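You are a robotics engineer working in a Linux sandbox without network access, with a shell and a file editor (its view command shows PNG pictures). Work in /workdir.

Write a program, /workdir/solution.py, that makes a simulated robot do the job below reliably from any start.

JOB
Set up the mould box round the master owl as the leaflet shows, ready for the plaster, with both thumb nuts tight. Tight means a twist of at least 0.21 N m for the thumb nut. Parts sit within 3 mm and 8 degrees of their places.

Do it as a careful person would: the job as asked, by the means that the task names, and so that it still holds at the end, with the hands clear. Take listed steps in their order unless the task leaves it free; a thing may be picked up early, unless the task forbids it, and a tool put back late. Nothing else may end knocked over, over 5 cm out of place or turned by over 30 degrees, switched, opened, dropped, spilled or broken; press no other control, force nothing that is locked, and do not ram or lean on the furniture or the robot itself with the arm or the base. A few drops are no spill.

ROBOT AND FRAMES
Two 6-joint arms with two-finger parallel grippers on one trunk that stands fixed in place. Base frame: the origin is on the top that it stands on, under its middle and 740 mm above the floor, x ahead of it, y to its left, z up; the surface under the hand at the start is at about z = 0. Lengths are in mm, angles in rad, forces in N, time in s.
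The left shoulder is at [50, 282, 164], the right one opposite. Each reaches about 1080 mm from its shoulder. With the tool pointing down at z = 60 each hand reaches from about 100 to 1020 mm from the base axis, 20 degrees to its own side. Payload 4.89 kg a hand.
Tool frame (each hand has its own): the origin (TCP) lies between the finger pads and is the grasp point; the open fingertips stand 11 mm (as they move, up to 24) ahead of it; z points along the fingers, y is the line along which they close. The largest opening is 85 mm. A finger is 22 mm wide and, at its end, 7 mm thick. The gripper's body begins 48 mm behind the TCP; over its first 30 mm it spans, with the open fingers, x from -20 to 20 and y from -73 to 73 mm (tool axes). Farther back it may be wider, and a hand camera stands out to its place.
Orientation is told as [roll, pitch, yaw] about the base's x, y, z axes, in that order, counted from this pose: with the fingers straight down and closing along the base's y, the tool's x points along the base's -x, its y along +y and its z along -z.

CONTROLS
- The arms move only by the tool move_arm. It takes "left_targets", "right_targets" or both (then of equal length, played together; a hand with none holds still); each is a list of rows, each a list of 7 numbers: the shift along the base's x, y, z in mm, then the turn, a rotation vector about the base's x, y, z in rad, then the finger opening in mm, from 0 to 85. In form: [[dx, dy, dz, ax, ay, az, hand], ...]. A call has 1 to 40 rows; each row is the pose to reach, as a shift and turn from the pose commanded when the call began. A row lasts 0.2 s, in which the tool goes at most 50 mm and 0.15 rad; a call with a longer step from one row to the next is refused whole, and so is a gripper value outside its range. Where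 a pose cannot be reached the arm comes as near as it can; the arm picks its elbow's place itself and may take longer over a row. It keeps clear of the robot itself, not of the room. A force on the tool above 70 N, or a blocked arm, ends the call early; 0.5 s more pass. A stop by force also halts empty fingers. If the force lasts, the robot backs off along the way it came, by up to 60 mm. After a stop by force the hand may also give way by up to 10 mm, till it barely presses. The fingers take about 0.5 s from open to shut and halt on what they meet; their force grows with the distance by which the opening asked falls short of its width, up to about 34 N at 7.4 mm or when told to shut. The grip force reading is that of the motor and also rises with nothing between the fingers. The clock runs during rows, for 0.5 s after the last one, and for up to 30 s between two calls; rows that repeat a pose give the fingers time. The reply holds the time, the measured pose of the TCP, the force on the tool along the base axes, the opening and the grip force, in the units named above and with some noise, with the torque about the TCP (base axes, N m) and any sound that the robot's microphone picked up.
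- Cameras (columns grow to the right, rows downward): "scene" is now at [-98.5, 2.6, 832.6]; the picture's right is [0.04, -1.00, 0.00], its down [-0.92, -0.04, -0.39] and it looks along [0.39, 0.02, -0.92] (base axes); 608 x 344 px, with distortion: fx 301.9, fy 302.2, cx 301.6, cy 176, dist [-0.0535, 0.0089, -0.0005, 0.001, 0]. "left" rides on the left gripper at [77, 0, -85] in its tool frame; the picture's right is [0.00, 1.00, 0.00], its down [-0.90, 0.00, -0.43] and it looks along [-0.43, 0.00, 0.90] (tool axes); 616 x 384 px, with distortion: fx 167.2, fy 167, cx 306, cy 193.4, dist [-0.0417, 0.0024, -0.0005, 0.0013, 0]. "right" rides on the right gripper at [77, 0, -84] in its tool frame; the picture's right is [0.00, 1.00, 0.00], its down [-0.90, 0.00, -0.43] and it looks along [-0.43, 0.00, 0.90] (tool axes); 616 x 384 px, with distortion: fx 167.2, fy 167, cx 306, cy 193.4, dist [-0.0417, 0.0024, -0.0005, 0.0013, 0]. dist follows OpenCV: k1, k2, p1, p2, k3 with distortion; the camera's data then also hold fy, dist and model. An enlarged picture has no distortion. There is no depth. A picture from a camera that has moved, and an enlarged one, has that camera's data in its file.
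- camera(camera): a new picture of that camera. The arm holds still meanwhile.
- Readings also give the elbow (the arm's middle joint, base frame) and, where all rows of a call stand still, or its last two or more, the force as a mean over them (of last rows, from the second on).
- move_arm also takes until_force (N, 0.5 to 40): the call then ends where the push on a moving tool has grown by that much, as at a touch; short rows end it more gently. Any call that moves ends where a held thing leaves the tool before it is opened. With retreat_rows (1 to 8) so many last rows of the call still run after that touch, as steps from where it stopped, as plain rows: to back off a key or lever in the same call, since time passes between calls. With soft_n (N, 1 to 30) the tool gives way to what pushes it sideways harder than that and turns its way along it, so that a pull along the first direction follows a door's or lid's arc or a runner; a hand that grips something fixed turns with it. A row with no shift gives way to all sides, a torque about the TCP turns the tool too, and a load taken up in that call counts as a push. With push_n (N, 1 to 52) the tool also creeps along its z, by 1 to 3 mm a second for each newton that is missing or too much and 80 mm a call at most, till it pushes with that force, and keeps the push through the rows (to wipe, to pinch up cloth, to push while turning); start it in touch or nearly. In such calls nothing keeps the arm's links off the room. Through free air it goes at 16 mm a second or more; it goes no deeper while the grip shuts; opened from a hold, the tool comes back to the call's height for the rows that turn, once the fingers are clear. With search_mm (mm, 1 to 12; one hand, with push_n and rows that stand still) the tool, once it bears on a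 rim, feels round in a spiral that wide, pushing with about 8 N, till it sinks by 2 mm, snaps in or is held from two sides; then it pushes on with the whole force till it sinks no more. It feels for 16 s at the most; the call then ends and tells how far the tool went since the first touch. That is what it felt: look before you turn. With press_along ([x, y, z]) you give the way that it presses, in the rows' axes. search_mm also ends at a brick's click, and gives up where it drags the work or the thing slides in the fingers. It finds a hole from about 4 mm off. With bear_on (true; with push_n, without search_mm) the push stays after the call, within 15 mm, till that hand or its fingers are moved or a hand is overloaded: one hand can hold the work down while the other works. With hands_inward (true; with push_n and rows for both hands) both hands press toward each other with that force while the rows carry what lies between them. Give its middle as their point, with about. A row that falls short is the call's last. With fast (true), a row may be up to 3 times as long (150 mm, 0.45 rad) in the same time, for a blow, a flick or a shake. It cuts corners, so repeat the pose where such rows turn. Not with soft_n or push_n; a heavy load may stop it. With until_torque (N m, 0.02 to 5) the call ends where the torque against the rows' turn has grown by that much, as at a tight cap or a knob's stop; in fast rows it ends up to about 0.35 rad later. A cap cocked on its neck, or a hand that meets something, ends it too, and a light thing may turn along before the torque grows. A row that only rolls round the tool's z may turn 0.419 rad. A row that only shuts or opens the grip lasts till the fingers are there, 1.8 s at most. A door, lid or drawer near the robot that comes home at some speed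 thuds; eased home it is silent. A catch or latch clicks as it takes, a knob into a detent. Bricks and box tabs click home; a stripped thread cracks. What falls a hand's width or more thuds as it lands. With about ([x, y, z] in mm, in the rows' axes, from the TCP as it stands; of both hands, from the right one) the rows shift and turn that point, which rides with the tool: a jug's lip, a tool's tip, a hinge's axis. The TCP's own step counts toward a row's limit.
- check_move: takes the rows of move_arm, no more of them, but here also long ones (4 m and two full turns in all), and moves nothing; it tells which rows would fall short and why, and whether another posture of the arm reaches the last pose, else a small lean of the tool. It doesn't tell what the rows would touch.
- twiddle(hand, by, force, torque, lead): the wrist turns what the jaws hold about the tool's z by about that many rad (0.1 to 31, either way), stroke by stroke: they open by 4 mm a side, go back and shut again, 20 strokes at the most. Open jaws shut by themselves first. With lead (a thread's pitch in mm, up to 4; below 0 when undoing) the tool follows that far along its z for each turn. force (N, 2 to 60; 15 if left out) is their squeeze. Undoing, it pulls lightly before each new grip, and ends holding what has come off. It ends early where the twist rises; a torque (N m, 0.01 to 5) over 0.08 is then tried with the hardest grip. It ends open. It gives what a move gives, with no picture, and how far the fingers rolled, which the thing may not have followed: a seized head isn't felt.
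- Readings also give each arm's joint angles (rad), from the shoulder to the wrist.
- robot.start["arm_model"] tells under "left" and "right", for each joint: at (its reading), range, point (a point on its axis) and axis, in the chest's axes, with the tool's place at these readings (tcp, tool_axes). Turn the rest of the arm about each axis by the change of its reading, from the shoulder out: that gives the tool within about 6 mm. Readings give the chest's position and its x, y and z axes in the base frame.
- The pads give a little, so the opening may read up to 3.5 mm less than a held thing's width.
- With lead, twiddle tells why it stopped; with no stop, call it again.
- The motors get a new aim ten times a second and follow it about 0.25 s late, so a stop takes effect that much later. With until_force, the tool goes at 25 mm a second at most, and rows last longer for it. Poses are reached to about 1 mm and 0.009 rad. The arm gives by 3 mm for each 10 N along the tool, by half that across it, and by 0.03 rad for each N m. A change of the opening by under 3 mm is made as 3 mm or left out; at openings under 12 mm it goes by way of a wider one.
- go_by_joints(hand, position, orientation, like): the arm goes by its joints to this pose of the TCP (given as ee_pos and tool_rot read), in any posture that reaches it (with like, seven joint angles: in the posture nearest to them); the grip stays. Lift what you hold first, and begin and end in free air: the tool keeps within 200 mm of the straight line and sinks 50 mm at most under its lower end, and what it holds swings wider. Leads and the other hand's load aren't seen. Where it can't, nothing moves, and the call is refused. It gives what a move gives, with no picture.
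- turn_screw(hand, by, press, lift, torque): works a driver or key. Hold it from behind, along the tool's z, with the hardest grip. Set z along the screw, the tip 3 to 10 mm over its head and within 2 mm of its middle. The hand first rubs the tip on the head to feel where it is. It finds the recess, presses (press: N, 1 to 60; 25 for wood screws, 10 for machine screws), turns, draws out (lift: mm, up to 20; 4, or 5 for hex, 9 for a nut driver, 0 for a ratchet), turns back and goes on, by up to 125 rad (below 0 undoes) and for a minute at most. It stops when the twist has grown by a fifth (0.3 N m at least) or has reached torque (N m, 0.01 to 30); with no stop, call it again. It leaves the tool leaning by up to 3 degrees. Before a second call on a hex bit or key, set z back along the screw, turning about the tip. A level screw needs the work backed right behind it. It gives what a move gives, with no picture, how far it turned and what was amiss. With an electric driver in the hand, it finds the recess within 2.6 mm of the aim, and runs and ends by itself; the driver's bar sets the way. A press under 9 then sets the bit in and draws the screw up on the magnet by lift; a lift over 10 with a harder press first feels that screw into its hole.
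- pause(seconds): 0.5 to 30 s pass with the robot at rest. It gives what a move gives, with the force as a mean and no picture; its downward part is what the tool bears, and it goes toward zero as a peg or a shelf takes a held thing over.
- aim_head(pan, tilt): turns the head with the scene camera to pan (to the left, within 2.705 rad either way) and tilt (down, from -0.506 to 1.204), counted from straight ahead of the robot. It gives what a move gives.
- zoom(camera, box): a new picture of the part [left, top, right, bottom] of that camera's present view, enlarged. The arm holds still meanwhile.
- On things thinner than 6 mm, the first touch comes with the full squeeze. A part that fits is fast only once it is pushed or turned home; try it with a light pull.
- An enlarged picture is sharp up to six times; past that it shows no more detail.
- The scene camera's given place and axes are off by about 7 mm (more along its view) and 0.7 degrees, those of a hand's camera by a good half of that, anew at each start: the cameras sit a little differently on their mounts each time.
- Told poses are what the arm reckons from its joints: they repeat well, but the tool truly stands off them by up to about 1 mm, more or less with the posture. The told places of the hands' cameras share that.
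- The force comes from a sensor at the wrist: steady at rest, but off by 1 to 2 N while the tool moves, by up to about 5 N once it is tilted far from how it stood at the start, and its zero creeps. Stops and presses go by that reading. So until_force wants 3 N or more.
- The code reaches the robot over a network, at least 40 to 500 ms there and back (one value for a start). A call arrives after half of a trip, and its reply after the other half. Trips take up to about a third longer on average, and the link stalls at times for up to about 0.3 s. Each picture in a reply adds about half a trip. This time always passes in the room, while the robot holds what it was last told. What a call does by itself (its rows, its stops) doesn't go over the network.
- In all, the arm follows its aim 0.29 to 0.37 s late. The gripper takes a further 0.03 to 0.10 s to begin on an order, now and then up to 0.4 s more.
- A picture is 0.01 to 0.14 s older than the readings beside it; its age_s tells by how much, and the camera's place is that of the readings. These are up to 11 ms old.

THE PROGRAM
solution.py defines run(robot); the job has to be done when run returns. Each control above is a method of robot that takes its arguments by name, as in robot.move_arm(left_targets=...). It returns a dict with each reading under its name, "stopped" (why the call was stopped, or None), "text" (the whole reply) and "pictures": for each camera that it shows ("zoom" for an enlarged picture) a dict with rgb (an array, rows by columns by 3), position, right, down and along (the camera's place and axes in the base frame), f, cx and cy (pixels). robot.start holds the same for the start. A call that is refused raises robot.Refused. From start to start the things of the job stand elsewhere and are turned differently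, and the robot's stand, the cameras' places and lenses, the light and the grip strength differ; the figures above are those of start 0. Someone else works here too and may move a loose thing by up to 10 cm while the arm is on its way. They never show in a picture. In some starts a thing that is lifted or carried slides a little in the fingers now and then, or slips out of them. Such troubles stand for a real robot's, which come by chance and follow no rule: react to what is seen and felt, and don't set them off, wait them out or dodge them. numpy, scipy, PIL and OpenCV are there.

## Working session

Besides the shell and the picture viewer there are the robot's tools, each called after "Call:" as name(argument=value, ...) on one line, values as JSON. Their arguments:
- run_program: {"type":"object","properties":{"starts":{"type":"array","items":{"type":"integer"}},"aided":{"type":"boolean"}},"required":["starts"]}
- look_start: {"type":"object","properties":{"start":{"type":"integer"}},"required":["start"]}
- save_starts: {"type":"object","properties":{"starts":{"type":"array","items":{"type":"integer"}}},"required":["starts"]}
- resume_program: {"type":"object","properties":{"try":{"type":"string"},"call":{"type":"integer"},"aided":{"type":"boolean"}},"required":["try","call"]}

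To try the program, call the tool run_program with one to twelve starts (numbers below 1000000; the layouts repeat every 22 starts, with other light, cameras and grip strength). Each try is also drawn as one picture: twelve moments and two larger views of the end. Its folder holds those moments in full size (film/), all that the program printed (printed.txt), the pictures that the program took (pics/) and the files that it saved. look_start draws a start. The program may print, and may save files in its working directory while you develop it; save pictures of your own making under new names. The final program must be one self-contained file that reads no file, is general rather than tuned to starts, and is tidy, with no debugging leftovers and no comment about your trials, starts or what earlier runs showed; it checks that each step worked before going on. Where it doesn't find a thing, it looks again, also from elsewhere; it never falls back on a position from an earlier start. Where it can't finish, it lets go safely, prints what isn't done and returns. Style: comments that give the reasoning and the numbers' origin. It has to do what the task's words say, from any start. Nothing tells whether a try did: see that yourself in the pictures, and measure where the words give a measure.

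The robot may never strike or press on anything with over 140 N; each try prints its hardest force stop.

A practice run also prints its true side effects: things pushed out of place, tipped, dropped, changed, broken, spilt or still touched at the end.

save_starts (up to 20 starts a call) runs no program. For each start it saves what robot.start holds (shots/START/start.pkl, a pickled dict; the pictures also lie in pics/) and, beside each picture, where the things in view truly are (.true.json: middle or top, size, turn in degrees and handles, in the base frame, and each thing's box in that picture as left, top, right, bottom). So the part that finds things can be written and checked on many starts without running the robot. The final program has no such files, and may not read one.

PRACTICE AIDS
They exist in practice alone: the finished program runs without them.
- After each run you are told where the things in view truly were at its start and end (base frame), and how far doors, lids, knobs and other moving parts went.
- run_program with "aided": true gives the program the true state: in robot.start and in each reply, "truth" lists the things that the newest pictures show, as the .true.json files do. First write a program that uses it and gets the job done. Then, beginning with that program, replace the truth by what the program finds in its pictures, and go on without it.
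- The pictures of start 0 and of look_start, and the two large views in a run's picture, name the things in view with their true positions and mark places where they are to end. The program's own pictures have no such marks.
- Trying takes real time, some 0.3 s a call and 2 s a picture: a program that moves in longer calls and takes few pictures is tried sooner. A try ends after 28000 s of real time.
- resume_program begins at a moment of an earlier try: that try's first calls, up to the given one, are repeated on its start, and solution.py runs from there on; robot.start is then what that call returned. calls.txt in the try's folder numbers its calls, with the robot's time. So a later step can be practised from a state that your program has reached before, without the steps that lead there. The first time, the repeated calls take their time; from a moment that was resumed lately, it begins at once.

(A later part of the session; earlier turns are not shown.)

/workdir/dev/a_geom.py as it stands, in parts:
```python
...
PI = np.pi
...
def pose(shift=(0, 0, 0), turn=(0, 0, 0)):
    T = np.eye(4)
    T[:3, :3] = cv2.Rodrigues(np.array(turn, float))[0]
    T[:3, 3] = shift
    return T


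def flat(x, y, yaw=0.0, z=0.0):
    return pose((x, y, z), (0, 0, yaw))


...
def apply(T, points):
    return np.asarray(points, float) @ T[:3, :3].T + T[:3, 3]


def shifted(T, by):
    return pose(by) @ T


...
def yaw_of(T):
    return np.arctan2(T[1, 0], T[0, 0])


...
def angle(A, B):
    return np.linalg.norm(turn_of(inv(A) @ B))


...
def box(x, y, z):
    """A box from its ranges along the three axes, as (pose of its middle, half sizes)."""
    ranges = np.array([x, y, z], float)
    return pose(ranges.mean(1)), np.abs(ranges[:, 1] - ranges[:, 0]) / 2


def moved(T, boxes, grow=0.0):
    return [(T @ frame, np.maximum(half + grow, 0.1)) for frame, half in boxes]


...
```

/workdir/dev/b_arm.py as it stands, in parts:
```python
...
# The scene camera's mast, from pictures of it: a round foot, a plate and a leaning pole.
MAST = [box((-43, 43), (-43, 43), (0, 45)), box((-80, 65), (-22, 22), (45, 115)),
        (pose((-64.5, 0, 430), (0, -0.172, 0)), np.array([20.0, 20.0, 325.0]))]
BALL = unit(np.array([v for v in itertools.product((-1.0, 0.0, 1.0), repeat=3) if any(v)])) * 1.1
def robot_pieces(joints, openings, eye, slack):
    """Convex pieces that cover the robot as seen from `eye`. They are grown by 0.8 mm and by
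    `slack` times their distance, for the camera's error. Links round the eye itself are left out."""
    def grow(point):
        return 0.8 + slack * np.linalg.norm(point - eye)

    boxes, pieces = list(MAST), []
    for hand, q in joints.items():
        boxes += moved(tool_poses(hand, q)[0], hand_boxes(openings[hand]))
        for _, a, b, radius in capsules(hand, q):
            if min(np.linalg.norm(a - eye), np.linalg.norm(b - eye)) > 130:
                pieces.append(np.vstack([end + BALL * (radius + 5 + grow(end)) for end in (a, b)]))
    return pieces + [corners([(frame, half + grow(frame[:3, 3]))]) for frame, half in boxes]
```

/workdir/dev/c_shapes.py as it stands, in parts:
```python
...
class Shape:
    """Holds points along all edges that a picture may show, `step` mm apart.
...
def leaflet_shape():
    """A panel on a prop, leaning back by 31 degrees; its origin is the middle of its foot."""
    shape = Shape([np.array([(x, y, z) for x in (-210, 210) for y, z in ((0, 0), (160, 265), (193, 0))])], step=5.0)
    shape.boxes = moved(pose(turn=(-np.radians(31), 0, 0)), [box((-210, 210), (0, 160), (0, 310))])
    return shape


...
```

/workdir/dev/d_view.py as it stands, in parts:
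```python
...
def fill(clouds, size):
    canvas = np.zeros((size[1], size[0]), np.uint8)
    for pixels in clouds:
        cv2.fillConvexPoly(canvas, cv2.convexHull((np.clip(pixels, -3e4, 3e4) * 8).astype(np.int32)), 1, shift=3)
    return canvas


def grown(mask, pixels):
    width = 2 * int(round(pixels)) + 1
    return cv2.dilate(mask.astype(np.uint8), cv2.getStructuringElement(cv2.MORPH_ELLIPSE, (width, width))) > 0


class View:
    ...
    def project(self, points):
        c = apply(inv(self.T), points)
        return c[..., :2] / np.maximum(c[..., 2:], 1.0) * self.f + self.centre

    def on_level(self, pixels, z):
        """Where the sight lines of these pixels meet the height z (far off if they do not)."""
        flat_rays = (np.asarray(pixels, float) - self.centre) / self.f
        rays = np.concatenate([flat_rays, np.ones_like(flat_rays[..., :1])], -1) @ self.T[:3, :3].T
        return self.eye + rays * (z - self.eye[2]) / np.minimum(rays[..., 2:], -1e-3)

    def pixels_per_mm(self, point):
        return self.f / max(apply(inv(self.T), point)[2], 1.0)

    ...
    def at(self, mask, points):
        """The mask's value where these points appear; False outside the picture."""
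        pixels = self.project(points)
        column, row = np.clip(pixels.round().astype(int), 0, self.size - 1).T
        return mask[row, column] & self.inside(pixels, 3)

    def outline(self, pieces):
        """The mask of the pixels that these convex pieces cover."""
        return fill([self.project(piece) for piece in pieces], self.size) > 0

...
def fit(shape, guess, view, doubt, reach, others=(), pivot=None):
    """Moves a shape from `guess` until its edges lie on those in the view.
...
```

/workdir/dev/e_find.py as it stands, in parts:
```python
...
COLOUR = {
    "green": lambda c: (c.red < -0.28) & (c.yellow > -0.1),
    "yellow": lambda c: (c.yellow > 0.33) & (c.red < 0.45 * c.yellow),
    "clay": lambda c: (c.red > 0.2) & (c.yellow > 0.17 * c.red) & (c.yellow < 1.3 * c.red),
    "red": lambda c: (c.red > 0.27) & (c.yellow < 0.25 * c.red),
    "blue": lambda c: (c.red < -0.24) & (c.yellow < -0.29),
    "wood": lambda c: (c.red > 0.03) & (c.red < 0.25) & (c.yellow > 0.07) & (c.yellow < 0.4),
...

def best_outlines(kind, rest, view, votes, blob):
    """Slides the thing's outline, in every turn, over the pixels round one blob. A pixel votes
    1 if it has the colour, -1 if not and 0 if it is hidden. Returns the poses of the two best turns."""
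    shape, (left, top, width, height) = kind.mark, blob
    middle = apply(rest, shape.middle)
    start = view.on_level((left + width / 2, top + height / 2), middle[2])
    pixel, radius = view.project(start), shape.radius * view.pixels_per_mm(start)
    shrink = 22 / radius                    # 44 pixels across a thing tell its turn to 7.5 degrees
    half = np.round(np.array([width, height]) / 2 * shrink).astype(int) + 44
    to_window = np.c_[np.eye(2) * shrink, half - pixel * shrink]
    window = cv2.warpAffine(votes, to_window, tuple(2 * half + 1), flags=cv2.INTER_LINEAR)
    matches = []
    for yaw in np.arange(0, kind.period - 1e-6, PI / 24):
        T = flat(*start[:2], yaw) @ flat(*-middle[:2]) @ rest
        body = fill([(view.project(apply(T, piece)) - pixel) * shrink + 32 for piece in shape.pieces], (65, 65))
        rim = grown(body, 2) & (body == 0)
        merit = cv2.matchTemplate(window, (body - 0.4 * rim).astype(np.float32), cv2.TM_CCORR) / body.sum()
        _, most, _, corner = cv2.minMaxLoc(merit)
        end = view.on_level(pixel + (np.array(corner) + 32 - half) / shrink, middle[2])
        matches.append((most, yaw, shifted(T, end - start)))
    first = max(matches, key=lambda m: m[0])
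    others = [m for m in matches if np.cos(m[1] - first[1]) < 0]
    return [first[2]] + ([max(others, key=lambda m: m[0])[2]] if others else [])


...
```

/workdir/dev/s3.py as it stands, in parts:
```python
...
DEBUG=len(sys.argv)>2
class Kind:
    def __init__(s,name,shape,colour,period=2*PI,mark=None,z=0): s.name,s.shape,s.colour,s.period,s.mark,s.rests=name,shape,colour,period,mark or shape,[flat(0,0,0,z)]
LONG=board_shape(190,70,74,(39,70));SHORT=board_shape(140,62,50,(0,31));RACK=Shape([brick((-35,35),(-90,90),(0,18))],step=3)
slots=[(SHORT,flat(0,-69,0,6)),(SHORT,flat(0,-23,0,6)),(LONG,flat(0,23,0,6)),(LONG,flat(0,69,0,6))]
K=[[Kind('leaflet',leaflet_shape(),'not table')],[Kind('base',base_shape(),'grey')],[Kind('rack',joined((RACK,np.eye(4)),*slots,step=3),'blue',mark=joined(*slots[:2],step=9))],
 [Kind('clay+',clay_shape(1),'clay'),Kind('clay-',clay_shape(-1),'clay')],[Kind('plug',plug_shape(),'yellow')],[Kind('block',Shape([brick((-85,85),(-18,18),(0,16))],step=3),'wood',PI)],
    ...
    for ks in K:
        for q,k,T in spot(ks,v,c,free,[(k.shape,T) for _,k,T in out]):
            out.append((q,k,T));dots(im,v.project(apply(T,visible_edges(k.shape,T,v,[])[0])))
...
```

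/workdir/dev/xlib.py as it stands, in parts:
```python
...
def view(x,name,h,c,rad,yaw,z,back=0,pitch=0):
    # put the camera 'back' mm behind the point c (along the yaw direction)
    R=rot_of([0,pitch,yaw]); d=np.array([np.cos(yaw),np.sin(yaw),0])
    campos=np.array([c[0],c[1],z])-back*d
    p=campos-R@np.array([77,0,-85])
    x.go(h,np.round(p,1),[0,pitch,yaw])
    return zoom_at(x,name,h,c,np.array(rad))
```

```bash
cd /workdir/dev; python s3.py "[0,1,4,10]" d | grep -E "leaflet|base|rack|table" | cut -c1-150
```

```text
    leaflet [700. -77.  -0.] 63 shown 0.60 cover 0.93 spill 0.55 edges 0.35
    leaflet [434. 171.   0.] -180 shown 0.76 cover 0.75 spill 0.66 edges 0.19
    leaflet [448. 173.   0.] -179 shown 0.75 cover 0.75 spill 0.79 edges 0.24
    leaflet [448. -30.   0.] 1 shown 0.75 cover 0.74 spill 0.74 edges 0.21
    leaflet [-279.  312.    0.] -97 shown 0.20 cover 0.91 spill 0.27 edges 0.05
    leaflet [-57. 524.  -0.] 83 shown 0.16 cover 0.81 spill 0.15 edges 0.00
    leaflet [-279. -192.   -0.] -83 shown 0.15 cover 0.87 spill 0.39 edges 0.36
    leaflet [ -60. -371.    0.] 82 shown 0.11 cover 0.84 spill 0.13 edges 0.00
    base [590.  -1.  -0.] 84 shown 1.00 cover 0.95 spill 0.69 edges 0.34
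    base [590.  -1.  -0.] -96 shown 1.00 cover 0.95 spill 0.69 edges 0.34
    base [300. 130.  -0.] 89 shown 1.00 cover 0.72 spill 0.31 edges 0.27
    base [300. 129.  -0.] -91 shown 1.00 cover 0.72 spill 0.31 edges 0.29
    base [299.  64.  -0.] 86 shown 1.00 cover 0.97 spill 0.01 edges 0.88
    base [299.  64.  -0.] -94 shown 1.00 cover 0.97 spill 0.00 edges 0.94
    base [303. 153.   0.] 88 shown 0.36 cover 0.10 spill 0.06 edges 0.29
    base [300. 147.   0.] -90 shown 0.34 cover 0.09 spill 0.07 edges 0.27
    base [-150.  460.   -0.] 90 shown 0.03 cover 0.98 spill 0.19 edges 0.37
    base [-150.  460.   -0.] -90 shown 0.03 cover 0.98 spill 0.19 edges 0.37
    base [590.  -1.  -0.] 84 shown 1.00 cover 0.95 spill 0.69 edges 0.34
    base [590.  -1.  -0.] -96 shown 1.00 cover 0.95 spill 0.69 edges 0.34
    base [183. 464.   0.] 65 shown 0.10 cover 0.32 spill 0.21 edges 0.64
    base [183. 464.   0.] -115 shown 0.10 cover 0.32 spill 0.21 edges 0.64
    base [170. 435.   0.] 65 shown 0.10 cover 0.33 spill 0.19 edges 0.57
    base [170. 435.   0.] -115 shown 0.10 cover 0.33 spill 0.19 edges 0.57
    base [-150.  460.   -0.] 90 shown 0.03 cover 0.98 spill 0.19 edges 0.37
    base [-150.  460.   -0.] -90 shown 0.03 cover 0.98 spill 0.19 edges 0.37
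    rack [195. 379.  -0.] 61 shown 0.98 cover 0.49 spill 0.08 edges 0.40
    rack [275. 335.  -0.] -119 shown 0.97 cover 0.49 spill 0.08 edges 0.37
    rack [195. 379.  -0.] 61 shown 0.98 cover 0.49 spill 0.09 edges 0.40
    rack [276. 336.  -0.] -119 shown 0.98 cover 0.50 spill 0.07 edges 0.39
0 table [-124. -555.] [733. 628.] 8.4s base 0.95 clay+ 0.96 clay- 0.96 clay- 0.35 plug 0.94 block 0.89 block 0.42 claw 0.71 stud 0.86 stud 0.82 stud 0
    leaflet [696.  54.  -0.] 83 shown 0.53 cover 0.98 spill 0.70 edges 0.27
    leaflet [392. 178.  -0.] -180 shown 0.77 cover 0.76 spill 0.60 edges 0.28
    leaflet [668.  81.  -0.] 91 shown 0.75 cover 0.88 spill 0.11 edges 0.24
    leaflet [395. 251.  -0.] -173 shown 0.76 cover 0.73 spill 0.63 edges 0.31
    leaflet [418. 193.   0.] -180 shown 0.75 cover 0.76 spill 0.79 edges 0.20
    leaflet [416.   5.  -0.] 6 shown 0.76 cover 0.76 spill 0.79 edges 0.24
    base [570. 100.  -0.] 81 shown 1.00 cover 0.94 spill 0.77 edges 0.34
    base [570. 100.  -0.] -99 shown 1.00 cover 0.94 spill 0.77 edges 0.36
    base [261. 149.   0.] 96 shown 0.96 cover 0.84 spill 0.34 edges 0.41
    base [261. 149.   0.] -84 shown 0.96 cover 0.84 spill 0.34 edges 0.42
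    base [265. 101.   0.] 95 shown 0.19 cover 0.98 spill 0.08 edges 0.58
    base [265. 101.   0.] -85 shown 0.19 cover 0.98 spill 0.10 edges 0.67
    base [265. 101.   0.] 95 shown 0.19 cover 0.98 spill 0.08 edges 0.58
    base [265. 101.   0.] -85 shown 0.19 cover 0.98 spill 0.10 edges 0.67
    base [-136.  542.   -0.] 114 shown 0.39 cover 0.26 spill 0.08 edges 0.03
    base [-134.  542.   -0.] -65 shown 0.39 cover 0.26 spill 0.08 edges 0.02
    base [570. 100.  -0.] 81 shown 1.00 cover 0.94 spill 0.77 edges 0.34
    base [570. 100.  -0.] -99 shown 1.00 cover 0.94 spill 0.77 edges 0.36
    base [528. 168.  -0.] 51 shown 1.00 cover 0.74 spill 0.67 edges 0.34
    base [529. 168.  -0.] -129 shown 1.00 cover 0.74 spill 0.67 edges 0.33
    base [521. 115.  -0.] 127 shown 1.00 cover 0.73 spill 0.65 edges 0.33
    base [521. 115.  -0.] -53 shown 1.00 cover 0.73 spill 0.66 edges 0.32
    base [265. 101.   0.] 95 shown 0.19 cover 0.98 spill 0.08 edges 0.57
    base [265. 101.   0.] -85 shown 0.19 cover 0.98 spill 0.10 edges 0.67
    base [-136.  542.   -0.] 114 shown 0.39 cover 0.26 spill 0.08 edges 0.03
    base [-134.  542.   -0.] -65 shown 0.39 cover 0.26 spill 0.08 edges 0.02
    rack [230. 314.   0.] 106 shown 0.41 cover 0.83 spill 0.02 edges 0.51
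    rack [319. 339.   0.] -74 shown 0.41 cover 0.82 spill 0.00 edges 0.82
    rack [237. 326.  -0.] 96 shown 0.00 cover 0.00 spill 0.00 edges 0.34
    rack [319. 339.   0.] -74 shown 0.00 cover 0.00 spill 0.00 edges 0.82
1 table [-129. -496.] [714. 701.] 6.4s base 0.43 rack 0.34 clay- 0.94 clay+ 0.71 plug 0.84 block 0.90 claw 0.95 claw 0.90 stud 0.83 stud 0.82 stud 0.8
    leaflet [665.  -0.  -0.] 90 shown 0.76 cover 0.97 spill 0.63 edges 0.26
    leaflet [397. 145.   0.] -169 shown 0.75 cover 0.81 spill 0.78 edges 0.25
    leaflet [443. 110.   0.] -179 shown 0.73 cover 0.81 spill 0.86 edges 0.19
    leaflet [470. -16.  -0.] 24 shown 0.75 cover 0.79 spill 0.75 edges 0.33
    leaflet [434. -74.  -0.] 1 shown 0.74 cover 0.81 spill 0.86 edges 0.17
    leaflet [412. 156.   0.] -166 shown 0.74 cover 0.79 spill 0.84 edges 0.29
    base [543. 104.   0.] 89 shown 1.00 cover 0.93 spill 0.85 edges 0.30
    base [543. 102.   0.] -92 shown 1.00 cover 0.93 spill 0.85 edges 0.29
    base [272.  83.   0.] 97 shown 1.00 cover 0.76 spill 0.39 edges 0.31
    base [272.  84.   0.] -84 shown 1.00 cover 0.76 spill 0.37 edges 0.29
    base [279.  21.   0.] 96 shown 1.00 cover 0.99 spill 0.36 edges 0.56
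    base [279.  20.   0.] -84 shown 1.00 cover 0.99 spill 0.36 edges 0.58
    base [287. -43.   0.] 97 shown 0.26 cover 0.15 spill 0.10 edges 0.31
    base [287. -44.   0.] -83 shown 0.26 cover 0.15 spill 0.11 edges 0.30
    base [543. 104.   0.] 89 shown 1.00 cover 0.93 spill 0.85 edges 0.30
    base [543. 102.   0.] -92 shown 1.00 cover 0.93 spill 0.85 edges 0.29
    base [480.  96.   0.] 60 shown 0.99 cover 0.62 spill 0.53 edges 0.32
    base [479.  95.   0.] -120 shown 0.99 cover 0.62 spill 0.53 edges 0.29
    base [405. -48.  -0.] 166 shown 0.65 cover 0.42 spill 0.49 edges 0.23
    base [409. -48.   0.] -14 shown 0.66 cover 0.43 spill 0.52 edges 0.24
    rack [501. 635.   0.] 25 shown 0.15 cover 0.89 spill 0.11 edges 0.21
    rack [531. 547.   0.] -157 shown 0.14 cover 0.87 spill 0.00 edges 0.08
    rack [172. 226.   0.] 115 shown 1.00 cover 0.83 spill 0.04 edges 0.47
    rack [256. 265.   0.] -65 shown 1.00 cover 0.84 spill 0.02 edges 0.61
    rack [172. 226.   0.] 115 shown 0.00 cover 0.00 spill 0.00 edges 0.47
    rack [256. 265.   0.] -65 shown 0.00 cover 0.00 spill 0.00 edges 0.61
    rack [501. 635.   0.] 25 shown 0.15 cover 0.89 spill 0.11 edges 0.21
    rack [531. 547.   0.] -157 shown 0.14 cover 0.87 spill 0.00 edges 0.08
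4 table [-121. -619.] [710. 588.] 4.7s base 0.60 rack 0.68 clay- 0.83 clay+ 0.73 plug 0.95 block 0.84 stud 0.83 stud 0.82 stud 0.81 stud 0.80 stud 0.5
    leaflet [ 772. -156.   -0.] 75 shown 0.39 cover 0.99 spill 0.89 edges 0.52
    leaflet [ 435. -146.    0.] -10 shown 0.76 cover 0.79 spill 0.68 edges 0.22
    leaflet [478.  58.  -0.] -179 shown 0.74 cover 0.80 spill 0.82 edges 0.30
    leaflet [ 477. -129.   -0.] 2 shown 0.74 cover 0.80 spill 0.85 edges 0.22
    base [584. -28.  -0.] 93 shown 1.00 cover 0.93 spill 0.57 edges 0.31
    base [584. -28.  -0.] -87 shown 1.00 cover 0.93 spill 0.57 edges 0.30
    base [317.  30.   0.] 98 shown 1.00 cover 0.75 spill 0.30 edges 0.46
    base [317.  29.   0.] -82 shown 1.00 cover 0.75 spill 0.29 edges 0.43
    base [315.  46.   0.] 97 shown 0.06 cover 0.20 spill 0.13 edges 0.42
    base [315.  46.   0.] -83 shown 0.06 cover 0.20 spill 0.13 edges 0.42
    base [326. -33.   0.] 98 shown 0.25 cover 0.99 spill 0.16 edges 0.77
    base [326. -33.   0.] -82 shown 0.25 cover 0.99 spill 0.15 edges 0.82
    base [584. -28.  -0.] 93 shown 1.00 cover 0.93 spill 0.57 edges 0.31
    base [584. -28.  -0.] -87 shown 1.00 cover 0.93 spill 0.57 edges 0.30
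    base [556.  38.  -0.] 112 shown 1.00 cover 0.61 spill 0.42 edges 0.19
    base [555.  39.  -0.] -67 shown 1.00 cover 0.61 spill 0.42 edges 0.20
    base [366. 189.   0.] 67 shown 0.71 cover 0.47 spill 0.24 edges 0.21
    base [367. 189.  -0.] -113 shown 0.71 cover 0.47 spill 0.24 edges 0.21
    base [326. -33.   0.] 98 shown 0.25 cover 0.99 spill 0.16 edges 0.77
    base [326. -33.   0.] -82 shown 0.25 cover 0.99 spill 0.15 edges 0.82
    rack [488. 554.   0.] 16 shown 0.30 cover 0.86 spill 0.06 edges 0.16
    rack [511. 471.   0.] -168 shown 0.20 cover 0.90 spill 0.53 edges 0.05
    rack [257. 261.  -0.] 70 shown 1.00 cover 0.69 spill 0.12 edges 0.24
    rack [341. 230.   0.] -108 shown 1.00 cover 0.71 spill 0.06 edges 0.40
    rack [253. 260.   0.] 74 shown 0.03 cover 0.06 spill 0.00 edges 0.47
    rack [342. 234.   0.] -106 shown 0.02 cover 0.08 spill 0.00 edges 0.87
    rack [488. 554.   0.] 16 shown 0.30 cover 0.86 spill 0.06 edges 0.16
    rack [511. 471.   0.] -168 shown 0.20 cover 0.90 spill 0.53 edges 0.05
10 table [ -77. -655.] [740. 540.] 4.5s base 0.46 rack 0.48 clay- 0.80 clay+ 0.66 plug 0.92 block 0.89 stud 0.80 stud 0.79 owl 0.78 nut 0.86 nut 0.84 
```

View /tmp/a.png

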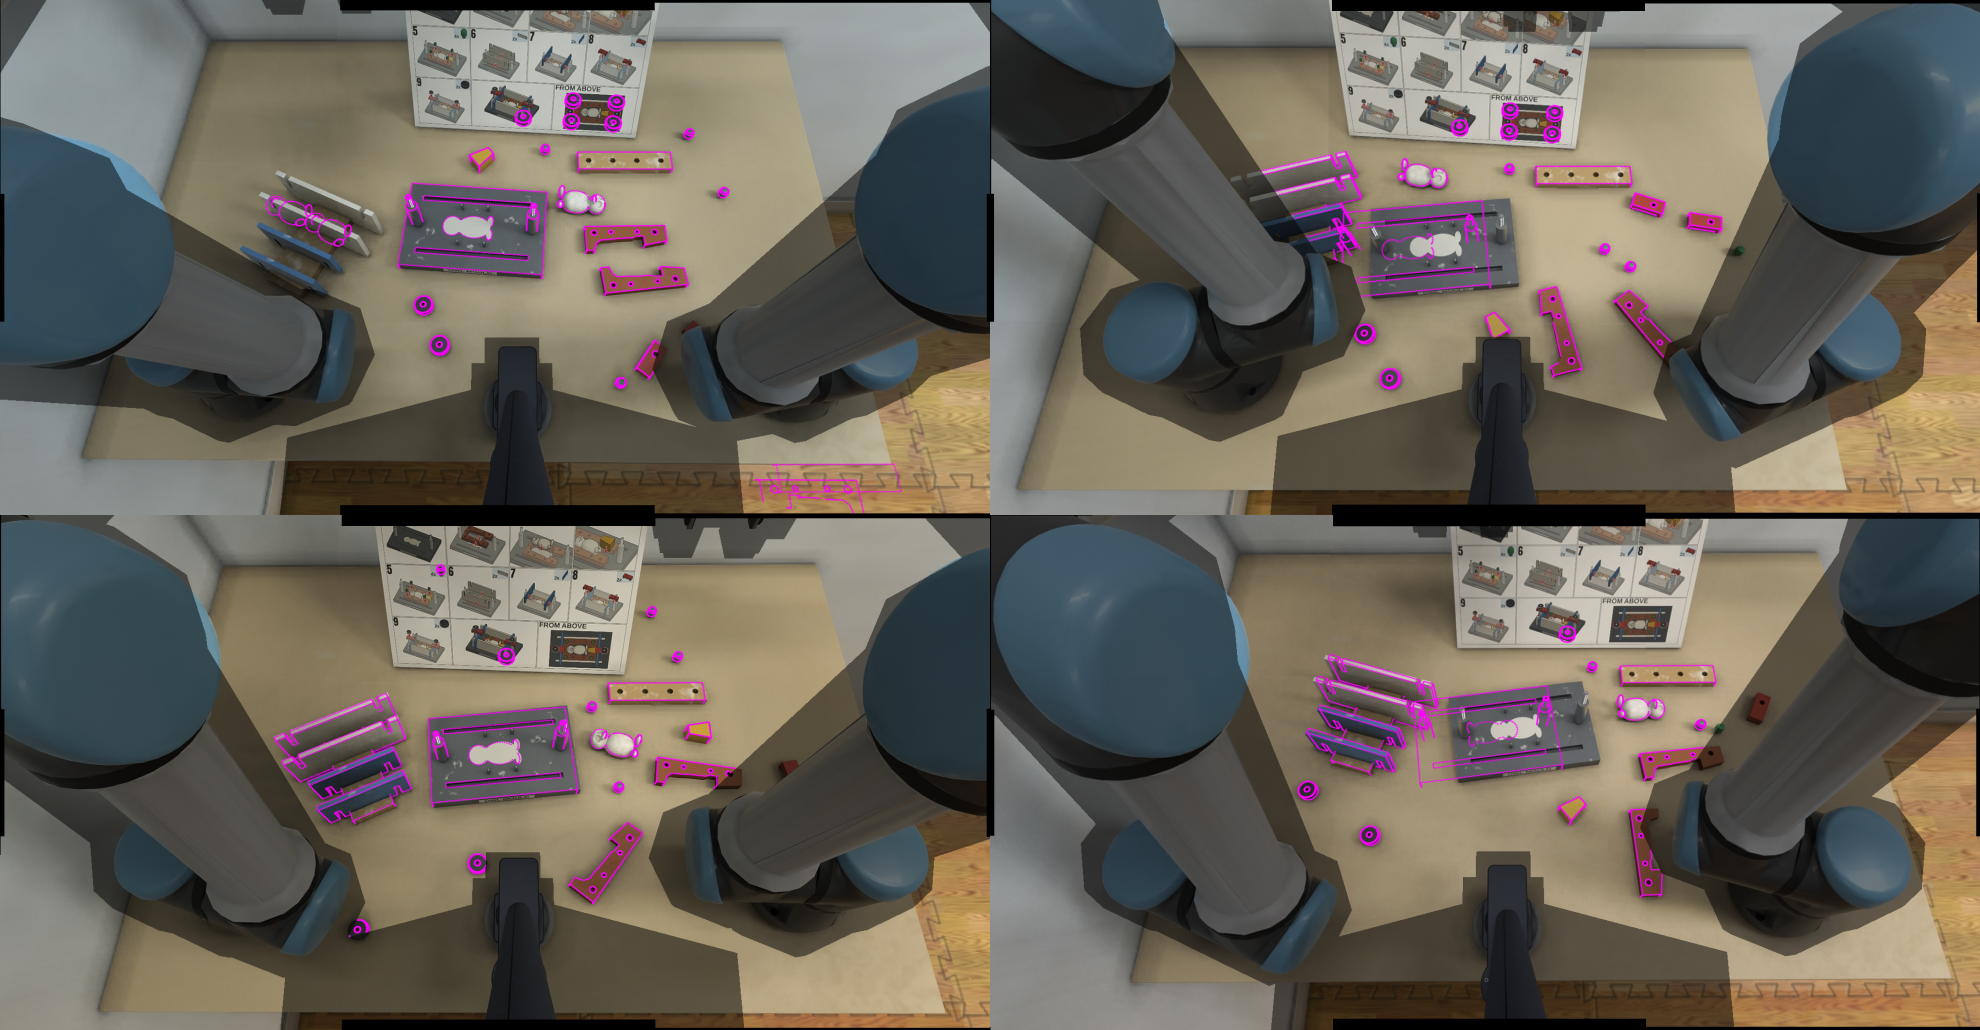

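```bash
cd /workdir/dev; python - <<'EOF'
s=open('b_arm.py').read()
s=s.replace('''MAST = [box((-43, 43), (-43, 43), (0, 45)), box((-80, 65), (-22, 22), (45, 115)),
        (pose((-64.5, 0, 430), (0, -0.172, 0)), np.array([20.0, 20.0, 325.0]))]''','''MAST = [box((-43, 43), (-43, 43), (0, 45)), box((-80, 65), (-22, 22), (45, 115))] + moved(
    pose((-9, 0, 110), (0, -0.172, 0)), [box((-20, 20), (-20, 20), z) for z in ((0, 330), (330, 780))])''')
s=s.replace("boxes, pieces = list(MAST), []","boxes, pieces = MAST[:-1], []           # the pole's top is above or behind every camera's view")
s=s.replace("(radius + 5 + grow(end))","(radius + grow(end))")
open('b_arm.py','w').write(s)
s=open('e_find.py').read()
s=s.replace('''"blue": lambda c: (c.red < -0.24) & (c.yellow < -0.29),''','''"blue": lambda c: (c.red + c.yellow < -0.36) & (c.yellow < -0.1),''')
a=s.index('def best_outlines')
s=s[:a]+'''def slide(shape, poses, view, votes, way, size):
    """Slides the shape's outline in each pose over the view, by up to `way` pixels, at a scale
    that makes its radius `size` pixels. A pixel votes 1 if it has the thing's colour, -1 if not
    and 0 if it is hidden. The poses share their middle. Returns (merit, best pose) for each."""
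    middle = apply(poses[0], shape.middle)
    pixel, shrink = view.project(middle), size / (shape.radius * view.pixels_per_mm(middle))
    edge = int(1.5 * size)
    half = np.round(np.multiply(way, shrink)).astype(int) + edge
    window = cv2.warpAffine(votes, np.c_[np.eye(2) * shrink, half - pixel * shrink], tuple(2 * half + 1))
    matches = []
    for T in poses:
        clouds = [(view.project(apply(T, piece)) - pixel) * shrink + edge for piece in shape.pieces]
        body = fill(clouds, (2 * edge + 1,) * 2)
        stencil = (1.4 * body - 0.4 * grown(body, size / 10)).astype(np.float32)
        _, most, _, corner = cv2.minMaxLoc(cv2.matchTemplate(window, stencil, cv2.TM_CCORR))
        end = view.on_level(pixel + (np.add(corner, edge) - half) / shrink, middle[2])
        matches.append((most / max(body.sum(), 1), shifted(T, end - middle)))
    return matches


def turned(T, about, yaws):
    """The pose turned about the upright through one of its own points."""
    x, y, _ = apply(T, about)
    return [flat(x, y, yaw) @ flat(-x, -y) @ T for yaw in yaws]


def guesses(kind, rest, view, votes, blob):
    """The two likeliest poses for a blob: the best, and the best that faces the other way."""
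    shape, (left, top, width, height) = kind.mark, blob
    middle = apply(rest, shape.middle)
    start = view.on_level((left + width / 2, top + height / 2), middle[2])
    radius = shape.radius * view.pixels_per_mm(start)
    step = PI / 24                          # moves the rim by 3 of the 22 pixels in the radius
    poses = turned(shifted(rest, start - middle), shape.middle, np.arange(*kind.turns, step))
    matches = sorted(slide(shape, poses, view, votes, (width / 2 + radius / 2, height / 2 + radius / 2), 22),
                     key=lambda match: -match[0])
    best = [matches[0][1]]
    best += [T for _, T in matches if angle(T, best[0]) > PI / 2][:1]
    fine = np.linspace(-step, step, 9)
    return [max(slide(shape, turned(T, shape.middle, fine), view, votes, (radius / 4,) * 2, 55),
                key=lambda match: match[0])[1] for T in best]


def quality_of(kind, T, edges, view, coloured, free):
    """0 unless enough of the thing is in view, has its colour, stands out from what is
    round it and shows its edges; 1 if all that is wholly so."""
    shown = view.at(free, apply(T, kind.mark.points)).mean()
    if shown < 0.4 or edges < 0.45:
        return 0.0
    body = view.outline([apply(T, piece) for piece in kind.mark.pieces])
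    rim = grown(body, 4 * view.pixels_per_mm(T[:3, 3])) & ~body
    cover, spill = ((coloured & free & area).sum() / max((free & area).sum(), 1) for area in (body, rim))
    if DEBUG: print('   ',kind.name,T[:3,3].round(),round(np.degrees(yaw_of(T))),'shown %.2f cover %.2f spill %.2f edges %.2f'%(shown,cover,spill,edges))
    return (cover > 0.55 and spill < 0.45) * shown * (cover - spill + 2 * edges) / 3


def spot(kinds, most, view, colours, free, others):
    """Up to `most` things of these kinds, which share a colour, in the `free` pixels of a view,
    as (quality, kind, pose), the best first. Their pixels are taken out of `free`."""
    coloured = COLOUR[kinds[0].colour](colours)
    found, count = [], -1
    while count < len(found) < most:        # things that touch form one blob, so look again
        count, trials = len(found), []
        votes = cv2.blur(np.where(free, np.where(coloured, 1, -1), 0).astype(np.float32), (3, 3))
        for *blob, area in cv2.connectedComponentsWithStats((votes > 0.3).astype(np.uint8))[2][1:]:
            scale = view.pixels_per_mm(view.on_level(np.add(blob[:2], np.divide(blob[2:], 2)), 0))
            if area < 0.12 * (kinds[0].mark.radius * scale) ** 2:
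                continue
            for kind, rest in [(kind, rest) for kind in kinds for rest in kind.rests]:
                reach = 1.5 + 0.03 * kind.shape.radius
                for guess in guesses(kind, rest, view, votes, blob):
                    T, edges = fit(kind.shape, guess, view, (reach, reach, 1e-3, 1e-5, 1e-5, 0.1), reach, others)
                    trials.append((quality_of(kind, T, edges, view, coloured, free), edges, kind, T))
        for quality, edges, kind, T in sorted(trials, key=lambda trial: -trial[0]):
            if quality and len(found) < most and quality_of(kind, T, edges, view, coloured, free) > 0.8 * quality:
                found.append((quality, kind, T))
                body = view.outline([apply(T, piece) for piece in kind.shape.pieces])
                free &= ~grown(body, 2 * view.pixels_per_mm(T[:3, 3]))
    return found
'''
open('e_find.py','w').write(s)
s=open('s3.py').read()
s=s.replace("s.name,s.shape,s.colour,s.period,s.mark,s.rests=name,shape,colour,period,mark or shape,[flat(0,0,0,z)]","s.name,s.shape,s.colour,s.turns,s.mark,s.rests=name,shape,colour,period if type(period)==tuple else(0,period),mark or shape,[flat(0,0,0,z)]")
s=s.replace("leaflet_shape(),'not table')","leaflet_shape(),'not table',(-2.4,-.7),Shape([np.array([(x,y,z) for x in(-210,210) for y,z in((0,0),(90,150),(5,0))])],step=9))")
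s=s.replace("spot(ks,v,c,free,","spot(ks,{'leaflet':1,'base':1,'rack':1}.get(ks[0].name,9),v,c,free,").replace(".018",".014")
open('s3.py','w').write(s)
EOF
python s3.py "range(12)"
```

```text
0 table [-119. -555.] [732. 629.] 4.0s leaflet 0.76 base 0.95 rack 0.83 clay+ 0.96 clay- 0.96 plug 0.94 block 0.90 block 0.52 block 0.55 claw 0.89 stud 0.86 stud 0.81 stud 0.81 stud 0.79 owl 0.75 nut 0.89 nut 0.88
1 table [-123. -496.] [713. 701.] 3.4s leaflet 0.80 base 0.69 rack 0.45 clay- 0.94 clay+ 0.75 plug 0.82 block 0.91 claw 0.95 claw 0.90 stud 0.83 stud 0.82 stud 0.81 stud 0.31 owl 0.83 nut 0.89 nut 0.83
2 table [-116. -637.] [743. 551.] 4.9s leaflet 0.71 base 0.94 rack 0.93 clay+ 0.96 clay- 0.56 clay+ 0.38 clay+ 0.24 block 0.90 block 0.66 block 0.48 claw 0.91 claw 0.86 stud 0.84 stud 0.81 stud 0.81 stud 0.81 owl 0.85 nut 0.88 nut 0.76
3 table [-119. -542.] [726. 638.] 7.1s base 0.93 rack 0.73 clay+ 0.95 clay- 0.88 clay+ 0.32 plug 0.96 block 0.86 block 0.54 block 0.43 claw 0.94 claw 0.84 stud 0.84 stud 0.83 stud 0.80 stud 0.79 owl 0.69 nut 0.89 nut 0.46 nut 0.46 nut 0.48 nut 0.52 nut 0.51
4 table [-121. -619.] [709. 592.] 5.7s base 0.56 rack 0.69 clay- 0.84 clay+ 0.80 plug 0.95 block 0.84 stud 0.83 stud 0.82 stud 0.81 stud 0.80 stud 0.56 owl 0.81 nut 0.90 nut 0.79 nut 0.46
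5 table [-118. -603.] [747. 590.] 4.6s leaflet 0.75 base 0.93 rack 0.94 clay+ 0.96 clay- 0.92 clay+ 0.36 clay- 0.28 plug 0.94 block 0.91 block 0.56 block 0.50 block 0.33 claw 0.86 claw 0.66 stud 0.82 stud 0.81 stud 0.81 stud 0.79 owl 0.87 nut 0.93 nut 0.75
6 table [-111. -652.] [736. 550.] 3.5s leaflet 0.73 base 0.83 rack 0.89 clay+ 0.96 block 0.91 block 0.40 block 0.40 claw 0.91 claw 0.85 stud 0.85 stud 0.80 stud 0.79 stud 0.79 owl 0.84 nut 0.84 nut 0.66
7 table [-127. -542.] [750. 644.] 3.8s leaflet 0.74 base 0.89 rack 0.88 clay+ 0.97 clay- 0.94 plug 0.96 plug 0.24 block 0.91 block 0.53 block 0.59 claw 0.93 claw 0.47 stud 0.84 stud 0.81 stud 0.81 stud 0.80 owl 0.84
8 table [ -74. -598.] [748. 521.] 4.7s base 0.81 rack 0.81 clay+ 0.96 clay- 0.65 block 0.91 claw 0.83 stud 0.82 stud 0.81 stud 0.80 owl 0.34 nut 0.89 nut 0.85 nut 0.48
9 table [-123. -645.] [749. 550.] 4.5s leaflet 0.73 base 0.89 rack 0.89 clay+ 0.97 clay- 0.89 plug 0.95 block 0.92 block 0.53 block 0.58 block 0.31 block 0.30 claw 0.94 stud 0.82 stud 0.80 owl 0.79 nut 0.86 nut 0.81
10 table [-118. -655.] [740. 543.] 3.5s leaflet 0.82 base 0.82 rack 0.86 clay- 0.86 clay+ 0.75 plug 0.92 block 0.89 block 0.62 block 0.62 block 0.43 stud 0.83 stud 0.79 stud 0.77 owl 0.78 nut 0.85 nut 0.85
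11 table [-123. -525.] [739. 654.] 4.5s leaflet 0.75 base 0.93 rack 0.89 clay+ 0.95 clay- 0.48 clay- 0.24 plug 0.48 plug 0.25 block 0.86 block 0.57 block 0.35 claw 0.88 claw 0.85 stud 0.84 stud 0.81 stud 0.80 stud 0.80 owl 0.91 nut 0.91 nut 0.90
```

```bash
cd /workdir/dev; sed -i 's/    if shown < 0.4 or edges < 0.45:/    if DEBUG and (shown < 0.4 or edges < 0.45): print("    low",kind.name,T[:3,3].round(),round(np.degrees(yaw_of(T))),shown,edges)\n    if shown < 0.4 or edges < 0.45:/' e_find.py; python s3.py "[3,4,8,5]" d | grep -E "leaflet|base \[[23]|owl|table" | cut -c1-110
```

```text
    leaflet [478.  56.  -0.] -91 shown 1.00 cover 0.99 spill 0.48 edges 1.00
    leaflet [478.  56.  -0.] -91 shown 1.00 cover 0.99 spill 0.48 edges 1.00
    leaflet [478.  56.  -0.] -91 shown 1.00 cover 0.99 spill 0.48 edges 1.00
    low leaflet [-169.  284.    0.] -91 0.365296803652968 0.04891304347826087
    low leaflet [-176.  284.    0.] -92 0.3378995433789954 0.03783783783783784
    base [333.  28.  -0.] 92 shown 1.00 cover 0.97 spill 0.00 edges 0.84
    base [333.  28.  -0.] -88 shown 1.00 cover 0.97 spill 0.00 edges 0.91
    base [333.  28.  -0.] 92 shown 1.00 cover 0.97 spill 0.00 edges 0.84
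    base [333.  28.  -0.] -88 shown 1.00 cover 0.97 spill 0.00 edges 0.91
    base [333.  28.  -0.] -88 shown 1.00 cover 0.97 spill 0.00 edges 0.91
    low owl [504.   0.   0.] 176 1.0 0.3875
    low owl [628. 279.   0.] 9 1.0 0.4383561643835616
    low owl [559.  58.  -0.] 90 1.0 0.4368421052631579
    low owl [563.  59.  -0.] -85 1.0 0.2147239263803681
    low owl [564. -18.  -0.] -49 1.0 0.29608938547486036
    low owl [565. -15.   0.] 122 1.0 0.2712765957446808
    owl [ 354. -187.   -0.] -77 shown 1.00 cover 0.95 spill 0.06 edges 0.59
    low owl [ 355. -192.   -0.] 106 1.0 0.39572192513368987
    low owl [-96. 388.  -0.] -94 0.9915857605177993 0.2568306010928962
    low owl [-96. 391.   0.] 93 0.998705501618123 0.16759776536312848
    owl [ 354. -187.   -0.] -77 shown 1.00 cover 0.95 spill 0.06 edges 0.59
    low owl [504.   0.   0.] 176 1.0 0.3875
    low owl [628. 279.   0.] 9 1.0 0.4383561643835616
    low owl [559.  58.  -0.] 90 1.0 0.4368421052631579
    low owl [563.  59.  -0.] -85 1.0 0.2147239263803681
    low owl [564. -18.  -0.] -49 1.0 0.29608938547486036
    low owl [565. -15.   0.] 122 1.0 0.2712765957446808
    low owl [-96. 388.  -0.] -94 0.9915857605177993 0.2568306010928962
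    low owl [-96. 391.   0.] 93 0.998705501618123 0.16759776536312848
3 table [-119. -542.] [726. 638.] 6.4s base 0.93 rack 0.73 clay+ 0.95 clay- 0.88 clay+ 0.32 plug 0.96 block 0.
    leaflet [453.   3.  -0.] -92 shown 1.00 cover 0.97 spill 0.51 edges 0.98
    leaflet [476.   6.  -0.] -91 shown 0.84 cover 0.99 spill 1.00 edges 0.98
    leaflet [448.  12.  -0.] -92 shown 1.00 cover 0.94 spill 0.51 edges 0.98
    low base [275.  53.   0.] 97 1.0 0.3123644251626898
    low base [275.  53.   0.] -83 1.0 0.31778741865509763
    base [280.  16.   0.] 96 shown 1.00 cover 1.00 spill 0.35 edges 0.47
    base [279.  16.   0.] -84 shown 1.00 cover 0.99 spill 0.37 edges 0.53
    low base [282. -10.   0.] 95 1.0 0.3116178067318133
    low base [282.  -9.   0.] -85 1.0 0.3116178067318133
    base [279.  16.   0.] -84 shown 1.00 cover 0.99 spill 0.37 edges 0.53
    low owl [484. -50.  -0.] 173 1.0 0.3416149068322981
    low owl [ 538. -205.    0.] -8 1.0 0.41025641025641024
    low owl [598. 213.   0.] -122 1.0 0.3850574712643678
    owl [590. 200.   0.] 76 shown 1.00 cover 0.98 spill 0.78 edges 0.50
    low owl [398. 543.  -0.] 39 0.007119741100323625 0.0
    low owl [384. 532.  -0.] -150 0.009708737864077669 0.0
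    low owl [542.  10.  -0.] 88 1.0 0.4277456647398844
    low owl [547.   9.   0.] -84 1.0 0.23404255319148937
    low owl [544. -69.   0.] -42 1.0 0.3136094674556213
    low owl [542. -69.  -0.] 132 1.0 0.2777777777777778
    low owl [226. 120.   0.] -2 0.0766990291262136 0.33663366336633666
    low owl [232. 122.   0.] -170 0.14724919093851133 0.38461538461538464
    owl [ 300. -175.    0.] -108 shown 1.00 cover 0.99 spill 0.14 edges 0.79
    owl [ 299. -180.    0.] 75 shown 1.00 cover 0.86 spill 0.39 edges 0.51
    owl [ 300. -175.    0.] -108 shown 1.00 cover 0.99 spill 0.14 edges 0.79
    low owl [ 299. -180.    0.] 75 0.13268608414239483 0.5135135135135135
    low owl [484. -50.  -0.] 173 1.0 0.3416149068322981
    low owl [ 538. -205.    0.] -8 1.0 0.41025641025641024
    low owl [598. 213.   0.] -122 1.0 0.3850574712643678
    owl [590. 200.   0.] 76 shown 1.00 cover 0.98 spill 0.78 edges 0.50
    low owl [398. 543.  -0.] 39 0.007119741100323625 0.0
    low owl [384. 532.  -0.] -150 0.009708737864077669 0.0
    low owl [542.  10.  -0.] 88 1.0 0.4277456647398844
    low owl [547.   9.   0.] -84 1.0 0.23404255319148937
    low owl [544. -69.   0.] -42 1.0 0.3136094674556213
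    low owl [542. -69.  -0.] 132 1.0 0.2777777777777778
    low owl [226. 120.   0.] -2 0.0766990291262136 0.33663366336633666
    low owl [232. 122.   0.] -170 0.14724919093851133 0.38461538461538464
4 table [-121. -619.] [709. 592.] 5.2s base 0.56 rack 0.69 clay- 0.84 clay+ 0.80 plug 0.95 block 0.84 stud 0.8
    leaflet [484.  93.  -0.] -96 shown 1.00 cover 0.90 spill 0.46 edges 0.94
    low leaflet [583. 268.   0.] -147 0.680365296803653 0.3161764705882353
    leaflet [484.  93.  -0.] -96 shown 1.00 cover 0.90 spill 0.46 edges 0.94
    low leaflet [512.  84.  -0.] -90 0.776255707762557 0.367816091954023
    low leaflet [476.  45.  -0.] -63 0.8904109589041096 0.15151515151515152
    base [308. -58.   0.] 90 shown 1.00 cover 0.99 spill 0.18 edges 0.78
    base [308. -57.   0.] -91 shown 1.00 cover 0.99 spill 0.18 edges 0.81
    base [308. -57.   0.] -91 shown 1.00 cover 0.99 spill 0.18 edges 0.81
    low owl [528.  36.   0.] 175 1.0 0.3765432098765432
    low owl [ 590. -117.    0.] -6 1.0 0.39869281045751637
    low owl [561. 497.  -0.] 17 0.001941747572815534 0.0
    low owl [574. 501.   0.] -163 0.0025889967637540453 0.0
    low owl [592.  95.  -0.] 86 1.0 0.39408866995073893
    low owl [600.  96.  -0.] -82 1.0 0.31901840490797545
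    low owl [584.  18.  -0.] -48 1.0 0.33707865168539325
    low owl [508.  18.   0.] 67 1.0 0.30256410256410254
    owl [ 348. -425.   -0.] -180 shown 0.46 cover 0.91 spill 0.05 edges 0.68
    low owl [ 340. -427.    0.] 7 0.6530744336569579 0.4444444444444444
    owl [ 348. -425.   -0.] -180 shown 0.46 cover 0.91 spill 0.05 edges 0.68
    low owl [528.  36.   0.] 175 1.0 0.3765432098765432
    low owl [ 590. -117.    0.] -6 1.0 0.39869281045751637
    low owl [561. 497.  -0.] 17 0.001941747572815534 0.0
    low owl [574. 501.   0.] -163 0.0025889967637540453 0.0
    low owl [592.  95.  -0.] 86 1.0 0.39408866995073893
    low owl [600.  96.  -0.] -82 1.0 0.31901840490797545
    low owl [584.  18.  -0.] -48 1.0 0.33707865168539325
    low owl [508.  18.   0.] 67 1.0 0.30256410256410254
8 table [ -74. -598.] [748. 521.] 4.2s base 0.81 rack 0.81 clay+ 0.96 clay- 0.65 block 0.91 claw 0.83 stud 0.8
    leaflet [516.  -0.  -0.] -88 shown 0.78 cover 0.94 spill 0.00 edges 0.99
    low leaflet [517.  34.   0.] -91 0.7671232876712328 0.32098765432098764
    leaflet [516.  -0.  -0.] -88 shown 0.78 cover 0.94 spill 0.00 edges 0.99
    low leaflet [-164. -289.    0.] -90 0.3789954337899543 0.23529411764705882
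    low leaflet [-195.  265.   -0.] -97 0.2237442922374429 0.09243697478991597
    leaflet [516.  -0.  -0.] -88 shown 0.78 cover 0.94 spill 0.00 edges 0.99
    base [362.  -2.   0.] 113 shown 1.00 cover 0.98 spill 0.04 edges 0.88
    base [362.  -2.   0.] -67 shown 1.00 cover 0.98 spill 0.04 edges 0.93
    base [362.  -2.   0.] -67 shown 1.00 cover 0.98 spill 0.04 edges 0.93
    low owl [745. 528.  -0.] -97 0.12103559870550162 0.19662921348314608
    low owl [748. 537.   0.] 78 0.08770226537216828 0.25153374233128833
    low owl [ 702. -612.    0.] -177 0.022977346278317153 0.09941520467836257
    low owl [ 710. -613.    0.] -4 0.021035598705501618 0.1292517006802721
    owl [ 270. -228.   -0.] 18 shown 1.00 cover 0.97 spill 0.05 edges 0.85
    low owl [ 268. -228.    0.] -164 1.0 0.4010416666666667
    low owl [-92. 354.  -0.] -95 1.0 0.28272251308900526
    low owl [-92. 359.   0.] 94 1.0 0.15384615384615385
    owl [ 270. -228.   -0.] 18 shown 1.00 cover 0.97 spill 0.05 edges 0.85
    low owl [745. 528.  -0.] -97 0.12103559870550162 0.19662921348314608
    low owl [748. 537.   0.] 78 0.08770226537216828 0.25153374233128833
    low owl [ 702. -612.    0.] -177 0.022977346278317153 0.09941520467836257
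    low owl [ 710. -613.    0.] -4 0.021035598705501618 0.1292517006802721
    low owl [-92. 354.  -0.] -95 1.0 0.28272251308900526
    low owl [-92. 359.   0.] 94 1.0 0.15384615384615385
5 table [-118. -603.] [747. 590.] 4.1s leaflet 0.75 base 0.93 rack 0.94 clay+ 0.96 clay- 0.92 clay+ 0.36 clay-
```

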